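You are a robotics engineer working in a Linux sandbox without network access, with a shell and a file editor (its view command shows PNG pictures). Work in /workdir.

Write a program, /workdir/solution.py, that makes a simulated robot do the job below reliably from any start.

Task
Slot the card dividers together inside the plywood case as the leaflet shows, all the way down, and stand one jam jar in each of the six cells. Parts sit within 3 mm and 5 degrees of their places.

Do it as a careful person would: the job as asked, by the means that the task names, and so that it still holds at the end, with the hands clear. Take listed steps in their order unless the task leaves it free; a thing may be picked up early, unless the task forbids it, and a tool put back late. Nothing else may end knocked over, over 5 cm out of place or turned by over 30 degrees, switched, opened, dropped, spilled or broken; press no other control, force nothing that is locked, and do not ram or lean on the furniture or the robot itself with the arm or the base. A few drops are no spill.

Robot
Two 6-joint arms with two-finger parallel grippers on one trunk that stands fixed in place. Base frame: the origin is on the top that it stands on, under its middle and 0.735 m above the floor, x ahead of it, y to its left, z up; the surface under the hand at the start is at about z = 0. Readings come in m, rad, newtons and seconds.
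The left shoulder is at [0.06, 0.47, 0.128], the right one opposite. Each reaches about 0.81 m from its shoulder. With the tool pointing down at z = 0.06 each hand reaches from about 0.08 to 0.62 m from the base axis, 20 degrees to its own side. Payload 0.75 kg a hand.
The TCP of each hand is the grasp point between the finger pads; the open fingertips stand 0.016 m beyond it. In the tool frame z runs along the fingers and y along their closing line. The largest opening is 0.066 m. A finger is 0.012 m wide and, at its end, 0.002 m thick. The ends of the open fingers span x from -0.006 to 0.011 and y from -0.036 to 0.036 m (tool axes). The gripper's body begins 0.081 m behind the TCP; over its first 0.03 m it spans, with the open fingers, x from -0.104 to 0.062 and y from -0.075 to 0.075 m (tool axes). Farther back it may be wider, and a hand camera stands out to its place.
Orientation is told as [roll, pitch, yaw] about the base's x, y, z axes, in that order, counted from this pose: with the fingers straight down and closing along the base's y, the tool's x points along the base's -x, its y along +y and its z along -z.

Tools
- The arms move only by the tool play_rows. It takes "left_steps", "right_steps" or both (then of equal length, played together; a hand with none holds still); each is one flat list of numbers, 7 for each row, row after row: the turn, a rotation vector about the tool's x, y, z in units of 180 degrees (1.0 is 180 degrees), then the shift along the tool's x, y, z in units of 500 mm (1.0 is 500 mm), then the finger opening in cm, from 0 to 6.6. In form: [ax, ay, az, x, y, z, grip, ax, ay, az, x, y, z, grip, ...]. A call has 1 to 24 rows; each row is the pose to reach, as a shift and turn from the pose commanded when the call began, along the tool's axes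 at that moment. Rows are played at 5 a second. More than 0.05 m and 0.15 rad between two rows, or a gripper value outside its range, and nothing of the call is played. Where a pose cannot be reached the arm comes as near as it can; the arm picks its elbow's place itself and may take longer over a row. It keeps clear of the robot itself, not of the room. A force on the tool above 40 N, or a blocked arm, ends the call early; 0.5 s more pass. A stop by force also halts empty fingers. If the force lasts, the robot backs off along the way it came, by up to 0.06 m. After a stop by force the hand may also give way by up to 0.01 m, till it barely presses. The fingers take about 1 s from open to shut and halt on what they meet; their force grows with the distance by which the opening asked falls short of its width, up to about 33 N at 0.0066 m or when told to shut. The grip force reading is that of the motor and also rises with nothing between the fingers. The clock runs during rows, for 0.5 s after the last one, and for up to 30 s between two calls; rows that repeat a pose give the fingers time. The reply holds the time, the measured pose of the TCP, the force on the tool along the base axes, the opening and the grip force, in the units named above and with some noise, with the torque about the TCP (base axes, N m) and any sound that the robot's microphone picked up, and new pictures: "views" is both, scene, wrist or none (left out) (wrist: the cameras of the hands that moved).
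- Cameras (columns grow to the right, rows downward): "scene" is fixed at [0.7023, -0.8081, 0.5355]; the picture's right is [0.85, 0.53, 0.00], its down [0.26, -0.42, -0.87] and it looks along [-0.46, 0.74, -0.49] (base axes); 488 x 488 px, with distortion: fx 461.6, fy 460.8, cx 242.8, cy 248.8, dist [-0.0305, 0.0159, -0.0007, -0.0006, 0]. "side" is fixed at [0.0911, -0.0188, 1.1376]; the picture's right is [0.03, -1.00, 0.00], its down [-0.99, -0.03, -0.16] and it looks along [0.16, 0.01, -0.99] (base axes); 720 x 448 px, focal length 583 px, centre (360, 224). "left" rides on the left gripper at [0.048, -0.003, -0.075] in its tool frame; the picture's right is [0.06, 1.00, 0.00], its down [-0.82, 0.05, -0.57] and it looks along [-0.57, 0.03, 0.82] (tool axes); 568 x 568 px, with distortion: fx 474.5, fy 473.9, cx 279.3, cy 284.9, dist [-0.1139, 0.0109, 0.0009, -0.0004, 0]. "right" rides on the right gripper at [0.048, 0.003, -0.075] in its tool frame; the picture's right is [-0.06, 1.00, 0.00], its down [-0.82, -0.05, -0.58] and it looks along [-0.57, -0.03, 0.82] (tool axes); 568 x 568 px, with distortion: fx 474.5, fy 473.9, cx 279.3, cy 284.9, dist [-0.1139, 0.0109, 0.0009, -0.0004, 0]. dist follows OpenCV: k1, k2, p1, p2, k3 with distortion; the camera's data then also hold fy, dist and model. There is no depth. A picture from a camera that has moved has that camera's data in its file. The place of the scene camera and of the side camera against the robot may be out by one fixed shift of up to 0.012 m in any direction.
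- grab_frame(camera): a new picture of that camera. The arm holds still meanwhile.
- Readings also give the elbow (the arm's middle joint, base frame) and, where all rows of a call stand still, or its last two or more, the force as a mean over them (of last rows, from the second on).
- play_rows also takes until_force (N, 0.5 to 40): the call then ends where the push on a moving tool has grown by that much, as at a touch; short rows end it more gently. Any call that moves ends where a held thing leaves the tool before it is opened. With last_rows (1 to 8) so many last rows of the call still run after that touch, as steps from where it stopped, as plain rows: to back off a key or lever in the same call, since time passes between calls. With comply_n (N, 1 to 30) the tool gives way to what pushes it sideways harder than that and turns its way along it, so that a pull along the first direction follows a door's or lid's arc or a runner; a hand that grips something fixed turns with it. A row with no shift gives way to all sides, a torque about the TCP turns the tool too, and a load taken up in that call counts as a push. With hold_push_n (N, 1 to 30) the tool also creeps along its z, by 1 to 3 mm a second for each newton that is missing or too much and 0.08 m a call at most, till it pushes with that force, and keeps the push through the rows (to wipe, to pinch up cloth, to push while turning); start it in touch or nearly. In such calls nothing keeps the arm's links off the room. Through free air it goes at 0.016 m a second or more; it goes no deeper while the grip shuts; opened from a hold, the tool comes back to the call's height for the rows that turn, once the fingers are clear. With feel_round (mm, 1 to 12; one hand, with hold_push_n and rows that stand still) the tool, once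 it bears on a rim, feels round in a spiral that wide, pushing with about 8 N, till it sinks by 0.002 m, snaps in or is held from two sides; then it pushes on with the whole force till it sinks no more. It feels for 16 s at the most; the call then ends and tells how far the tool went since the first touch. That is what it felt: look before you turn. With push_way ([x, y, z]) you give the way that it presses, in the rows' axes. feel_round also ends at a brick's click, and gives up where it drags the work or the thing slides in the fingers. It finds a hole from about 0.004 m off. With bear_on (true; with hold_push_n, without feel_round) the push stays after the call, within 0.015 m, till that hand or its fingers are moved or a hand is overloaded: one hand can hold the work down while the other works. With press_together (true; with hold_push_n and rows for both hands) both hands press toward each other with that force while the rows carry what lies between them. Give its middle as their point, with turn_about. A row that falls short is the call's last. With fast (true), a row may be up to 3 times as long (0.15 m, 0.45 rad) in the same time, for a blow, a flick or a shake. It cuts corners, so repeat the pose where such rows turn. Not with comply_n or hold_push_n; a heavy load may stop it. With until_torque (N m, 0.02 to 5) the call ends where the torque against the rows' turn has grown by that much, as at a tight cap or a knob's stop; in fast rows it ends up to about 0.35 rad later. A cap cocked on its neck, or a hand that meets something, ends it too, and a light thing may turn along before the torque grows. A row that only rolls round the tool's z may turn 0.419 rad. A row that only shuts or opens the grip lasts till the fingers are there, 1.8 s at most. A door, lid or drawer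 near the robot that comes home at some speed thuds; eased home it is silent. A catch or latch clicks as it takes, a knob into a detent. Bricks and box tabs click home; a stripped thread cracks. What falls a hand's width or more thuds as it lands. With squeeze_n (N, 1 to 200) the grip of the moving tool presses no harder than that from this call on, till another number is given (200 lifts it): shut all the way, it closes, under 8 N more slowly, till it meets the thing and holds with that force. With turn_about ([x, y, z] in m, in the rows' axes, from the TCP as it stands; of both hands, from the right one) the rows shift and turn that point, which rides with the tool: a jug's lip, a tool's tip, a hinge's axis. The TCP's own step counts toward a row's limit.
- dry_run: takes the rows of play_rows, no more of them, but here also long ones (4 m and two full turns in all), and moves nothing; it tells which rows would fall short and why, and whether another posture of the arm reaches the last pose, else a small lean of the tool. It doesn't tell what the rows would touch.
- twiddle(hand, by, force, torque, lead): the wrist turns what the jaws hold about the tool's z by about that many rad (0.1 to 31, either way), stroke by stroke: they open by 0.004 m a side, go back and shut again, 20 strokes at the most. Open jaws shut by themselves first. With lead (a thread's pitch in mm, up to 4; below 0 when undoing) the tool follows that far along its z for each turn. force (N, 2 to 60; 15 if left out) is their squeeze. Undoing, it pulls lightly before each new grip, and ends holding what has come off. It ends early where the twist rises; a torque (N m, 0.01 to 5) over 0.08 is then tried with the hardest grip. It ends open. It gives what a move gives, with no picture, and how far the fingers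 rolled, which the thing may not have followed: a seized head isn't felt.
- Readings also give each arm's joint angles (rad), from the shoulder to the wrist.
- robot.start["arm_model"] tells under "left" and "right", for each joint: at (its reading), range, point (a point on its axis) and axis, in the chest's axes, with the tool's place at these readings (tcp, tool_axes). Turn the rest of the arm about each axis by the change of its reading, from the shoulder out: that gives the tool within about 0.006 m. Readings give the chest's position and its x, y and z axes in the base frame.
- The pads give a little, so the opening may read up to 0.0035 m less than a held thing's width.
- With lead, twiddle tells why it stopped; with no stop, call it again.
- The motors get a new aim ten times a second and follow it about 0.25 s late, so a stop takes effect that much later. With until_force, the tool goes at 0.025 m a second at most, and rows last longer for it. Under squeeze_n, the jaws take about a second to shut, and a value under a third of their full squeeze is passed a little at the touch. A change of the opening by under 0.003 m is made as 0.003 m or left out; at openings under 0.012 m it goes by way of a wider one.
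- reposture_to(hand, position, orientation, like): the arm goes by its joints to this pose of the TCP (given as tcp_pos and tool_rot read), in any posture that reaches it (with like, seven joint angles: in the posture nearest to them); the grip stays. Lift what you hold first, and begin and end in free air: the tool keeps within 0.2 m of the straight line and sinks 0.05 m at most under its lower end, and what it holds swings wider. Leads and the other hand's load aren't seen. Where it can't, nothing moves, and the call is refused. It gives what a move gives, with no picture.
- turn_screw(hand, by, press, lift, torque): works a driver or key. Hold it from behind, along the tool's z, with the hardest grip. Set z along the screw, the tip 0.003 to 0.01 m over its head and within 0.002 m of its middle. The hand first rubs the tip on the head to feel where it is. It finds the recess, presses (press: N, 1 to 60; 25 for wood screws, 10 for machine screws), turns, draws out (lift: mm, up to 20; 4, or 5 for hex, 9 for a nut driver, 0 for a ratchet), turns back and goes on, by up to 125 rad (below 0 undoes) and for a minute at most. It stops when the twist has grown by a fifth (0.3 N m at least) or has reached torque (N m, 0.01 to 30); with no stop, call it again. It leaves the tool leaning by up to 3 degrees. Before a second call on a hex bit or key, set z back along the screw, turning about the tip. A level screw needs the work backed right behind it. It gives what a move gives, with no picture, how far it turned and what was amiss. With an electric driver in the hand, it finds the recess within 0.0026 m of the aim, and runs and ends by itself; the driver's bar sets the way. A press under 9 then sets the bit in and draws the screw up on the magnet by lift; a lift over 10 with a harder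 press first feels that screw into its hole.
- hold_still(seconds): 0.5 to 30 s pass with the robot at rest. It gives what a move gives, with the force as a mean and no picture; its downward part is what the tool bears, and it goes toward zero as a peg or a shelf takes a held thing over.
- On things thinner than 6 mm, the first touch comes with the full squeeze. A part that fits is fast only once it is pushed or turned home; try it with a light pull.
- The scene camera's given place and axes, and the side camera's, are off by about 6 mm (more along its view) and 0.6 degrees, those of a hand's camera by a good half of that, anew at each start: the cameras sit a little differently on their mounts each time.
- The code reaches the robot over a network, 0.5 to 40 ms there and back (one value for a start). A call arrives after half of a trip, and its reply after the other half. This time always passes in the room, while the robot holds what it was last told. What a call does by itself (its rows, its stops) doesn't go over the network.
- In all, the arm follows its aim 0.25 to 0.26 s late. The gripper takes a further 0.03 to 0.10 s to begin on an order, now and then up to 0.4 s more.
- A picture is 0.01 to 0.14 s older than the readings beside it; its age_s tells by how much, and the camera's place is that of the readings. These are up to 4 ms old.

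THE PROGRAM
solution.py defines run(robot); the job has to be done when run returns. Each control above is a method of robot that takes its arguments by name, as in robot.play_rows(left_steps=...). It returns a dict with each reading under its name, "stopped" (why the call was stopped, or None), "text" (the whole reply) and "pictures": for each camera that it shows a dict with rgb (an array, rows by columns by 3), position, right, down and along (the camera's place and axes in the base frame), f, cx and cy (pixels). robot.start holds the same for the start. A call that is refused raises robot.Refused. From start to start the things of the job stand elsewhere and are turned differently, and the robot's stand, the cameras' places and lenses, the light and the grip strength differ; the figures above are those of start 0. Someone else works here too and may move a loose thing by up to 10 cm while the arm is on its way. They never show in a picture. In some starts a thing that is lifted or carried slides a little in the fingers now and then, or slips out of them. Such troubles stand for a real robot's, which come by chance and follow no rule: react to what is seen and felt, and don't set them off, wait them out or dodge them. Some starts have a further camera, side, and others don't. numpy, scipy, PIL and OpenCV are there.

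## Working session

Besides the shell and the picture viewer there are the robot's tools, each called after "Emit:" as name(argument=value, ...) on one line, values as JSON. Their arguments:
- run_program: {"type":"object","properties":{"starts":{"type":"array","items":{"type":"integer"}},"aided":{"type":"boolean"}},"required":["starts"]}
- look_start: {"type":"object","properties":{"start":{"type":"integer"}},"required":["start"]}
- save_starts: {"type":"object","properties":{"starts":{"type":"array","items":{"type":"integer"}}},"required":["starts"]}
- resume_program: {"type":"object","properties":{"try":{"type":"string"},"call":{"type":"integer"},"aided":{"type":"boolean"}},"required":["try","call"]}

Start 0 reads:
time_s: 0.0
left_tcp_pos: [0.3374, 0.1018, 0.2388]
left_tool_rot: [0.012, 0.011, -0.004]
left_force: [-0.7, -0.1, 1.1]
left_torque: [-0.01, -0.04, -0.01]
left_grip_width: 0.0661
left_grasp_force: 0.1
left_joint angles: [0.925, 0.393, 0.0, 0.991, 0.002, 1.777, 0.92]
left_elbow: [0.162, 0.335, 0.3829]
right_tcp_pos: [0.3085, -0.1713, 0.2398]
right_tool_rot: [-0.012, 0.01, 0.003]
right_force: [0.6, 1.1, 1.5]
right_torque: [0.01, -0.02, -0.04]
right_grip_width: 0.0661
right_grasp_force: 0.0
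right_joint angles: [0.876, 0.112, 0.0, 1.393, 0.0, 1.653, 0.871]
right_elbow: [0.1191, -0.3991, 0.4202]
chest position: [-0.0, -0.0001, 0.1279]
chest axes: [[1.0, 0.0, 0.0], [0.0, 1.0, 0.0], [0.0, 0.0, 1.0]]
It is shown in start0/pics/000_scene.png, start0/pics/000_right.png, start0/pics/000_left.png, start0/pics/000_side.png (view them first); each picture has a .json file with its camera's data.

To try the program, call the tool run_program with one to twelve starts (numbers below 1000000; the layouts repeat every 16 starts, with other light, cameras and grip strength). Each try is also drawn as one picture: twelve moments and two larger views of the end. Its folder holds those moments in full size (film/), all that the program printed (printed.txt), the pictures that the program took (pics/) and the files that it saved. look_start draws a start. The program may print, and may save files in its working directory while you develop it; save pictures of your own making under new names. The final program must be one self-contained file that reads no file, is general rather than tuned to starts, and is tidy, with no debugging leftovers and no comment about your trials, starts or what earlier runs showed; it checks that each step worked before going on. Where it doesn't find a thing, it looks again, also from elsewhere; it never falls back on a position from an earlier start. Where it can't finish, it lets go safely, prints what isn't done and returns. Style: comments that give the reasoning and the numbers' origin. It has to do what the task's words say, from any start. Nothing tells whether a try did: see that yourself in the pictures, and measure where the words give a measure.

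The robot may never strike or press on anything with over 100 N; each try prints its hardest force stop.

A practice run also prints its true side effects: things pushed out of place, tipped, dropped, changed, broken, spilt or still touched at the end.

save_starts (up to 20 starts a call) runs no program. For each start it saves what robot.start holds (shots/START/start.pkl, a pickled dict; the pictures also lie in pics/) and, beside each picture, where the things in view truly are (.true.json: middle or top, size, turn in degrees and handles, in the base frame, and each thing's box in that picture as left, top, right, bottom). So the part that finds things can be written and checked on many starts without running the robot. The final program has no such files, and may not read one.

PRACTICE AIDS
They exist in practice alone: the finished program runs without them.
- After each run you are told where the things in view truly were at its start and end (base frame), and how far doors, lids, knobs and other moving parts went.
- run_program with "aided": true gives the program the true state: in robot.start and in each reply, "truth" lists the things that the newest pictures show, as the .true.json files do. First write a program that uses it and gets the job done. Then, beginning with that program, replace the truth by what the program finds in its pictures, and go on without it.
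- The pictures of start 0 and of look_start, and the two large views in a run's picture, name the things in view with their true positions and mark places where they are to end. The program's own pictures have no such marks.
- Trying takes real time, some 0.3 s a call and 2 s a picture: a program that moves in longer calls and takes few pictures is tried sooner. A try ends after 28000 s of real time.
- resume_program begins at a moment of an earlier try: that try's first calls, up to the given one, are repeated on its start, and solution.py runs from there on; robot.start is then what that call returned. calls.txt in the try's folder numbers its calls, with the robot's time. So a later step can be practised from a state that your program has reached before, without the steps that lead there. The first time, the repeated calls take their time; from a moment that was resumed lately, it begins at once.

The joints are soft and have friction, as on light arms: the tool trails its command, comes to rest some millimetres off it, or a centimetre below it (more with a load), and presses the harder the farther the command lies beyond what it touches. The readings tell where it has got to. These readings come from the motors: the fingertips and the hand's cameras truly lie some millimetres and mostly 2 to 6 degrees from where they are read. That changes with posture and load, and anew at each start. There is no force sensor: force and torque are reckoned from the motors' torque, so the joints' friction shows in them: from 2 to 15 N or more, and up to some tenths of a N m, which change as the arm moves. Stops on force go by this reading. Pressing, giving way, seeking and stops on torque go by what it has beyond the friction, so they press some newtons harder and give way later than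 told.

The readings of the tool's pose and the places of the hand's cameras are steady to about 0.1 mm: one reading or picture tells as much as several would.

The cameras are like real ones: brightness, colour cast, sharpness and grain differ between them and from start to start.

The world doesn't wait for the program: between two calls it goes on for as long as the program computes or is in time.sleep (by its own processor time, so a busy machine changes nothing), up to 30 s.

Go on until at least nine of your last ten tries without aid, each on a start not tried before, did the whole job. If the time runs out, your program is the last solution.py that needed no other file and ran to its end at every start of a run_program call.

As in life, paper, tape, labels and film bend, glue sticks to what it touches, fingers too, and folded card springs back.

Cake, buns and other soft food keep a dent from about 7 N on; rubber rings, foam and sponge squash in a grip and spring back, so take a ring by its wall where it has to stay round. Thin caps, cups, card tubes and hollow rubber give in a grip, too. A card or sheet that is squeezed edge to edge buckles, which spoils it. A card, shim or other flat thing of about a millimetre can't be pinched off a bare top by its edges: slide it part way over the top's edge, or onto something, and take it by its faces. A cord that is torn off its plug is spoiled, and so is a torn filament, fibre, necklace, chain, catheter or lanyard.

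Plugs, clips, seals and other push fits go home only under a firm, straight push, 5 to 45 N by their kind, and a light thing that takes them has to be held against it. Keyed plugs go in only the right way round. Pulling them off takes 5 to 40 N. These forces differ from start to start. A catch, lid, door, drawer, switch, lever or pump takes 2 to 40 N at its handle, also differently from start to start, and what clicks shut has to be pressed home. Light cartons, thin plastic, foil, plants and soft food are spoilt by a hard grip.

```bash
cd /workdir; ls -laR . | head -50; cat start0/pics/*.json; nproc; free -g; python3 -c "import numpy, scipy, cv2, PIL; print(numpy.__version__, scipy.__version__, cv2.__version__, PIL.__version__)"; python3 --version
```

```text
.:
total 16
drwxr-xr-x  4 agent agent 4096 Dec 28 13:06 .
drwxr-xr-x 22 root  root  4096 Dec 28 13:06 ..
drwxr-xr-x  2 agent agent 4096 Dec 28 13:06 pics
drwxr-xr-x  3 agent agent 4096 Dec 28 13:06 start0

./pics:
total 8
drwxr-xr-x 2 agent agent 4096 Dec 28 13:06 .
drwxr-xr-x 4 agent agent 4096 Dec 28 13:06 ..

./start0:
total 12
drwxr-xr-x 3 agent agent 4096 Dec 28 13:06 .
drwxr-xr-x 4 agent agent 4096 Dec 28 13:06 ..
drwxr-xr-x 2 agent agent 4096 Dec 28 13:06 pics

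./start0/pics:
total 1720
drwxr-xr-x 2 agent agent   4096 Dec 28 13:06 .
drwxr-xr-x 3 agent agent   4096 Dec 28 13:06 ..
-rw-r--r-- 1 agent agent    277 Jan  1  1970 000_left.json
-rw-r--r-- 1 agent agent 464643 Jan  1  1970 000_left.png
-rw-r--r-- 1 agent agent    279 Jan  1  1970 000_right.json
-rw-r--r-- 1 agent agent 430741 Jan  1  1970 000_right.png
-rw-r--r-- 1 agent agent    277 Jan  1  1970 000_scene.json
-rw-r--r-- 1 agent agent 403832 Jan  1  1970 000_scene.png
-rw-r--r-- 1 agent agent    198 Jan  1  1970 000_side.json
-rw-r--r-- 1 agent agent 427690 Jan  1  1970 000_side.png
{"position": [0.2919, 0.0992, 0.3147], "right": [-0.0564, 0.9984, 0.0142], "down": [0.8224, 0.0383, 0.5676], "along": [0.5662, 0.0437, -0.8232], "f": 474.5, "cx": 279.3, "cy": 284.9, "fy": 473.9, "dist": [-0.1139, 0.0109, 0.0009, -0.0004, 0], "model": "radial", "age_s": 0.106}{"position": [0.2607, -0.1678, 0.3133], "right": [0.0547, 0.9985, -0.0118], "down": [0.822, -0.0383, 0.5681], "along": [0.5668, -0.0408, -0.8228], "f": 474.5, "cx": 279.3, "cy": 284.9, "fy": 473.9, "dist": [-0.1139, 0.0109, 0.0009, -0.0004, 0], "model": "radial", "age_s": 0.106}{"position": [0.7023, -0.8081, 0.5355], "right": [0.8457, 0.5337, 0.0], "down": [0.262, -0.4151, -0.8712], "along": [-0.4649, 0.7368, -0.4909], "f": 461.6, "cx": 242.8, "cy": 248.8, "fy": 460.8, "dist": [-0.0305, 0.0159, -0.0007, -0.0006, 0], "model": "radial", "age_s": 0.102}{"position": [0.0911, -0.0188, 1.1376], "right": [0.0316, -0.9995, 0.0], "down": [-0.9871, -0.0312, -0.1568], "along": [0.1567, 0.005, -0.9876], "f": 583.3, "cx": 360.0, "cy": 224.0, "age_s": 0.104}2
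               total        used        free      shared  buff/cache   available
Mem:               3           0           3           0           0           3
Swap:              0           0           0
2.3.5 1.16.1 4.12.0 12.3.0
Python 3.13.15
```

View /workdir/start0/pics/000_scene.png

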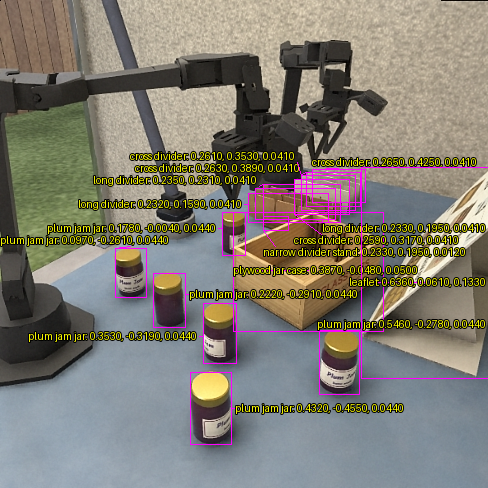

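View /workdir/start0/pics/000_right.png

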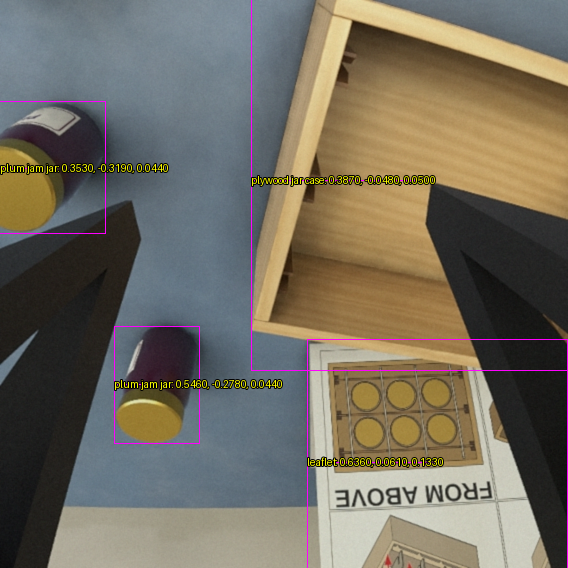

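View /workdir/start0/pics/000_left.png

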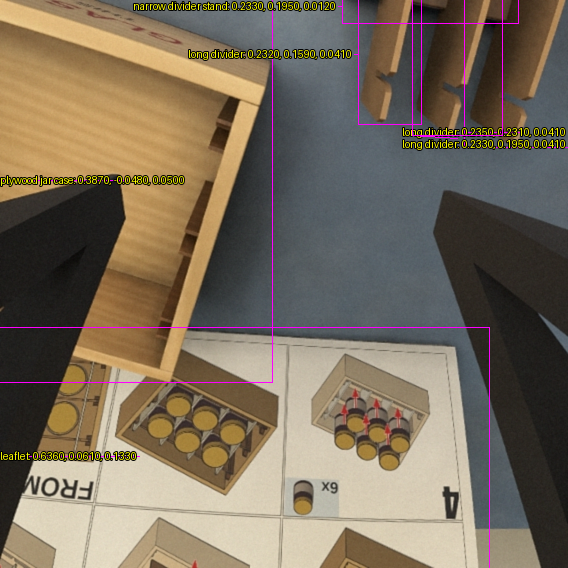

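View /workdir/start0/pics/000_side.png

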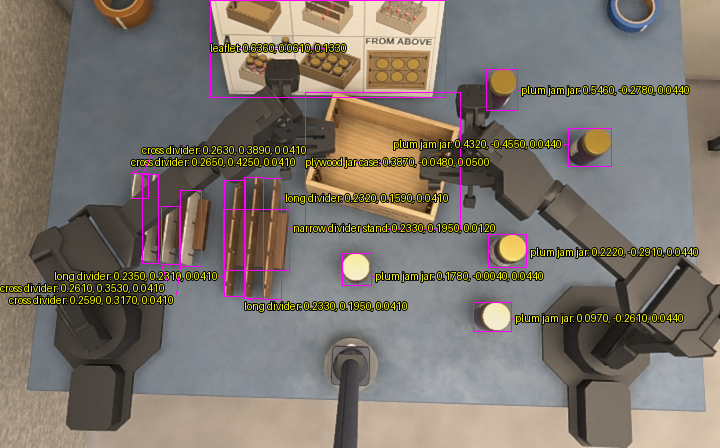

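Emit:
save_starts(starts=[0,1,2,3,4,5,6,7,8,9,10,11,12,13,14,15])

```text
shots/0: start.pkl, pics/000_scene.true.json, pics/000_right.true.json, pics/000_left.true.json, pics/000_side.true.json
shots/1: start.pkl, pics/000_scene.true.json, pics/000_right.true.json, pics/000_left.true.json, pics/000_side.true.json
shots/2: start.pkl, pics/000_scene.true.json, pics/000_right.true.json, pics/000_left.true.json, pics/000_side.true.json
shots/3: start.pkl, pics/000_scene.true.json, pics/000_right.true.json, pics/000_left.true.json, pics/000_side.true.json
shots/4: start.pkl, pics/000_scene.true.json, pics/000_right.true.json, pics/000_left.true.json, pics/000_side.true.json
shots/5: start.pkl, pics/000_scene.true.json, pics/000_right.true.json, pics/000_left.true.json, pics/000_side.true.json
shots/6: start.pkl, pics/000_scene.true.json, pics/000_right.true.json, pics/000_left.true.json, pics/000_side.true.json
shots/7: start.pkl, pics/000_scene.true.json, pics/000_right.true.json, pics/000_left.true.json, pics/000_side.true.json
shots/8: start.pkl, pics/000_scene.true.json, pics/000_right.true.json, pics/000_left.true.json, pics/000_side.true.json
shots/9: start.pkl, pics/000_scene.true.json, pics/000_right.true.json, pics/000_left.true.json, pics/000_side.true.json
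shots/10: start.pkl, pics/000_scene.true.json, pics/000_right.true.json, pics/000_left.true.json, pics/000_side.true.json
shots/11: start.pkl, pics/000_scene.true.json, pics/000_right.true.json, pics/000_left.true.json, pics/000_side.true.json
shots/12: start.pkl, pics/000_scene.true.json, pics/000_right.true.json, pics/000_left.true.json, pics/000_side.true.json
shots/13: start.pkl, pics/000_scene.true.json, pics/000_right.true.json, pics/000_left.true.json, pics/000_side.true.json
shots/14: start.pkl, pics/000_scene.true.json, pics/000_right.true.json, pics/000_left.true.json, pics/000_side.true.json
shots/15: start.pkl, pics/000_scene.true.json, pics/000_right.true.json, pics/000_left.true.json, pics/000_side.true.json
```

```bash
cd /workdir; ls -R shots | head -40; cat shots/0/pics/*side.true.json; python3 -c "
import pickle
d=pickle.load(open('shots/0/start.pkl','rb'))
for k,v in d.items():
    if k!='pictures': print(k,':',v)
for k,v in d['pictures'].items():
    print(k,{a:b for a,b in v.items() if a!='rgb'})
"
```

```text
shots:
0
1
10
11
12
13
14
15
2
3
4
5
6
7
8
9

shots/0:
pics
start.pkl

shots/0/pics:
000_left.json
000_left.png
000_left.true.json
000_right.json
000_right.png
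000_right.true.json
000_scene.json
000_scene.png
000_scene.true.json
000_side.json
000_side.png
000_side.true.json

shots/1:
pics
start.pkl

{"time_s": 0.0, "things": [{"name": "plywood jar case", "centre": [0.387, -0.048, 0.05], "size": [0.248, 0.186, 0.099], "yaw": -105.0, "tilt": 0, "foot_top_z": [0.0, 0.099], "box": [305, 92, 460, 229]}, {"name": "long divider", "centre": [0.235, 0.231, 0.041], "size": [0.228, 0.003, 0.066], "yaw": -2.0, "tilt": 0, "foot_top_z": [0.008, 0.074], "box": [224, 180, 245, 296]}, {"name": "long divider", "centre": [0.233, 0.195, 0.041], "size": [0.228, 0.003, 0.066], "yaw": -2.0, "tilt": 0, "foot_top_z": [0.008, 0.074], "box": [244, 177, 263, 298]}, {"name": "long divider", "centre": [0.232, 0.159, 0.041], "size": [0.228, 0.003, 0.066], "yaw": -2.0, "tilt": 0, "foot_top_z": [0.008, 0.074], "box": [263, 178, 281, 299]}, {"name": "cross divider", "centre": [0.265, 0.425, 0.041], "size": [0.164, 0.003, 0.066], "yaw": -3.0, "tilt": 0, "foot_top_z": [0.008, 0.074], "box": [131, 173, 148, 198]}, {"name": "cross divider", "centre": [0.263, 0.389, 0.041], "size": [0.164, 0.003, 0.066], "yaw": -3.0, "tilt": 0, "foot_top_z": [0.008, 0.074], "box": [142, 174, 158, 263]}, {"name": "cross divider", "centre": [0.261, 0.353, 0.041], "size": [0.164, 0.003, 0.066], "yaw": -3.0, "tilt": 0, "foot_top_z": [0.008, 0.074], "box": [161, 206, 179, 264]}, {"name": "cross divider", "centre": [0.259, 0.317, 0.041], "size": [0.164, 0.003, 0.066], "yaw": -3.0, "tilt": 0, "foot_top_z": [0.008, 0.074], "box": [180, 190, 201, 266]}, {"name": "plum jam jar", "centre": [0.097, -0.261, 0.044], "size": [0.054, 0.053, 0.088], "yaw": 48.0, "tilt": 0, "foot_top_z": [0.0, 0.088], "box": [473, 302, 511, 331]}, {"name": "plum jam jar", "centre": [0.222, -0.291, 0.044], "size": [0.054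, 0.053, 0.088], "yaw": -157.0, "tilt": 0, "foot_top_z": [0.0, 0.088], "box": [488, 234, 526, 267]}, {"name": "plum jam jar", "centre": [0.178, -0.004, 0.044], "size": [0.054, 0.053, 0.088], "yaw": 110.0, "tilt": 0, "foot_top_z": [0.0, 0.088], "box": [342, 253, 371, 285]}, {"name": "plum jam jar", "centre": [0.353, -0.319, 0.044], "size": [0.054, 0.053, 0.088], "yaw": -42.0, "tilt": 0, "foot_top_z": [0.0, 0.088]}, {"name": "plum jam jar", "centre": [0.546, -0.278, 0.044], "size": [0.054, 0.053, 0.088], "yaw": 41.0, "tilt": 0, "foot_top_z": [0.0, 0.088], "box": [486, 69, 517, 110]}, {"name": "plum jam jar", "centre": [0.432, -0.455, 0.044], "size": [0.054, 0.053, 0.088], "yaw": 107.0, "tilt": 0, "foot_top_z": [0.0, 0.088], "box": [568, 128, 611, 166]}, {"name": "narrow divider stand", "centre": [0.233, 0.195, 0.012], "size": [0.116, 0.11, 0.024], "yaw": -92.0, "tilt": 0, "foot_top_z": [0.0, 0.024], "box": [223, 209, 289, 270]}, {"name": "leaflet", "centre": [0.636, 0.061, 0.133], "size": [0.42, 0.193, 0.265], "yaw": -89.0, "tilt": 0, "foot_top_z": [0.0, 0.265], "box": [210, 0, 445, 97]}]}stopped : None
text : time_s: 0.0
left_tcp_pos: [0.3374, 0.1018, 0.2388]
left_tool_rot: [0.012, 0.011, -0.004]
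left_force: [-0.7, -0.1, 1.1]
left_torque: [-0.01, -0.04, -0.01]
left_grip_width: 0.0661
left_grasp_force: 0.1
left_joint angles: [0.925, 0.393, 0.0, 0.991, 0.002, 1.777, 0.92]
left_elbow: [0.162, 0.335, 0.3829]
right_tcp_pos: [0.3085, -0.1713, 0.2398]
right_tool_rot: [-0.012, 0.01, 0.003]
right_force: [0.6, 1.1, 1.5]
right_torque: [0.01, -0.02, -0.04]
right_grip_width: 0.0661
right_grasp_force: 0.0
right_joint angles: [0.876, 0.112, 0.0, 1.393, 0.0, 1.653, 0.871]
right_elbow: [0.1191, -0.3991, 0.4202]
chest position: [-0.0, -0.0001, 0.1279]
chest axes: [[1.0, 0.0, 0.0], [0.0, 1.0, 0.0], [0.0, 0.0, 1.0]]
time_s : 0.0
left_tcp_pos : [0.3374, 0.1018, 0.2388]
left_tool_rot : [0.012, 0.011, -0.004]
left_force : [-0.7, -0.1, 1.1]
left_torque : [-0.01, -0.04, -0.01]
left_grip_width : 0.0661
left_grasp_force : 0.1
left_joint angles : [0.925, 0.393, 0.0, 0.991, 0.002, 1.777, 0.92]
left_elbow : [0.162, 0.335, 0.3829]
right_tcp_pos : [0.3085, -0.1713, 0.2398]
right_tool_rot : [-0.012, 0.01, 0.003]
right_force : [0.6, 1.1, 1.5]
right_torque : [0.01, -0.02, -0.04]
right_grip_width : 0.0661
right_grasp_force : 0.0
right_joint angles : [0.876, 0.112, 0.0, 1.393, 0.0, 1.653, 0.871]
right_elbow : [0.1191, -0.3991, 0.4202]
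chest position : [-0.0, -0.0001, 0.1279]
chest axes : [[1.0, 0.0, 0.0], [0.0, 1.0, 0.0], [0.0, 0.0, 1.0]]
arm_model : {'left': {'at': [0.92433, 0.39218, 0.0, 0.99082, 0.0014, 1.77605, 0.91979], 'range': [[-3.05433, 3.05433], [-1.81514, 1.22173], [0.0, 0.0], [0.03491, 3.10669], [-3.05433, 3.05433], [-1.8326, 2.19911], [-3.05433, 3.05433]], 'point': [[0.06, 0.47, -0.048], [0.06, 0.47, 0.0], [0.06, 0.47, 0.0], [0.1622, 0.3346, 0.2545], [0.2806, 0.1777, 0.2918], [0.3398, 0.0993, 0.3105], [0.3385, 0.1007, 0.2058]], 'axis': [[0.0, 0.0, -1.0], [0.7982, 0.6024, 0.0], [0.0, 0.0, 0.0], [0.7982, 0.6024, 0.0], [-0.5918, 0.7842, -0.1867], [0.7984, 0.6022, -0.0013], [0.0116, -0.0131, 0.9998]], 'slides': [False, False, False, False, False, False, False], 'tcp': [0.3375, 0.1019, 0.1108], 'tool_axes': [[-0.9999, 0.004, 0.0108], [0.0041, 0.9999, 0.0131], [-0.0108, 0.0131, -0.9999]]}, 'right': {'at': [0.87685, 0.11135, 0.0, 1.39312, 0.00052, 1.65335, 0.87179], 'range': [[-3.05433, 3.05433], [-1.81514, 1.22173], [0.0, 0.0], [0.03491, 3.10669], [-3.05433, 3.05433], [-1.8326, 2.19911], [-3.05433, 3.05433]], 'point': [[0.06, -0.47, -0.048], [0.06, -0.47, 0.0], [0.06, -0.47, 0.0], [0.1192, -0.3989, 0.2916], [0.2468, -0.2455, 0.3048], [0.3106, -0.1688, 0.3115], [0.3095, -0.17, 0.2067]], 'axis': [[0.0, 0.0, 1.0], [-0.7687, 0.6396, 0.0], [0.0, 0.0, 0.0], [-0.7687, 0.6396, 0.0], [0.6382, 0.767, 0.0663], [-0.7687, 0.6396, 0.0006], [-0.0108, -0.012, -0.9999]], 'slides': [False, False, False, False, False, False, False], 'tcp': [0.3085, -0.1712, 0.1117], 'tool_axes': [[-0.9999, -0.0042, 0.01], [-0.0043, 0.9999, -0.0119], [-0.01, -0.012, -0.9999]]}}
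scene {'position': array([ 0.7023, -0.8081,  0.5355]), 'right': array([0.8457, 0.5337, 0.    ]), 'down': array([ 0.262 , -0.4151, -0.8712]), 'along': array([-0.4649,  0.7368, -0.4909]), 'f': 461.6, 'cx': 242.8, 'cy': 248.8, 'fy': 460.8, 'dist': array([-0.0305,  0.0159, -0.0007, -0.0006,  0.    ]), 'model': 'radial', 'age_s': 0.102}
right {'position': array([ 0.2607, -0.1678,  0.3133]), 'right': array([ 0.0547,  0.9985, -0.0118]), 'down': array([ 0.822 , -0.0383,  0.5681]), 'along': array([ 0.5668, -0.0408, -0.8228]), 'f': 474.5, 'cx': 279.3, 'cy': 284.9, 'fy': 473.9, 'dist': array([-0.1139,  0.0109,  0.0009, -0.0004,  0.    ]), 'model': 'radial', 'age_s': 0.106}
left {'position': array([0.2919, 0.0992, 0.3147]), 'right': array([-0.0564,  0.9984,  0.0142]), 'down': array([0.8224, 0.0383, 0.5676]), 'along': array([ 0.5662,  0.0437, -0.8232]), 'f': 474.5, 'cx': 279.3, 'cy': 284.9, 'fy': 473.9, 'dist': array([-0.1139,  0.0109,  0.0009, -0.0004,  0.    ]), 'model': 'radial', 'age_s': 0.106}
side {'position': array([ 0.0911, -0.0188,  1.1376]), 'right': array([ 0.0316, -0.9995,  0.    ]), 'down': array([-0.9871, -0.0312, -0.1568]), 'along': array([ 0.1567,  0.005 , -0.9876]), 'f': 583.3, 'cx': 360.0, 'cy': 224.0, 'age_s': 0.104}
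```

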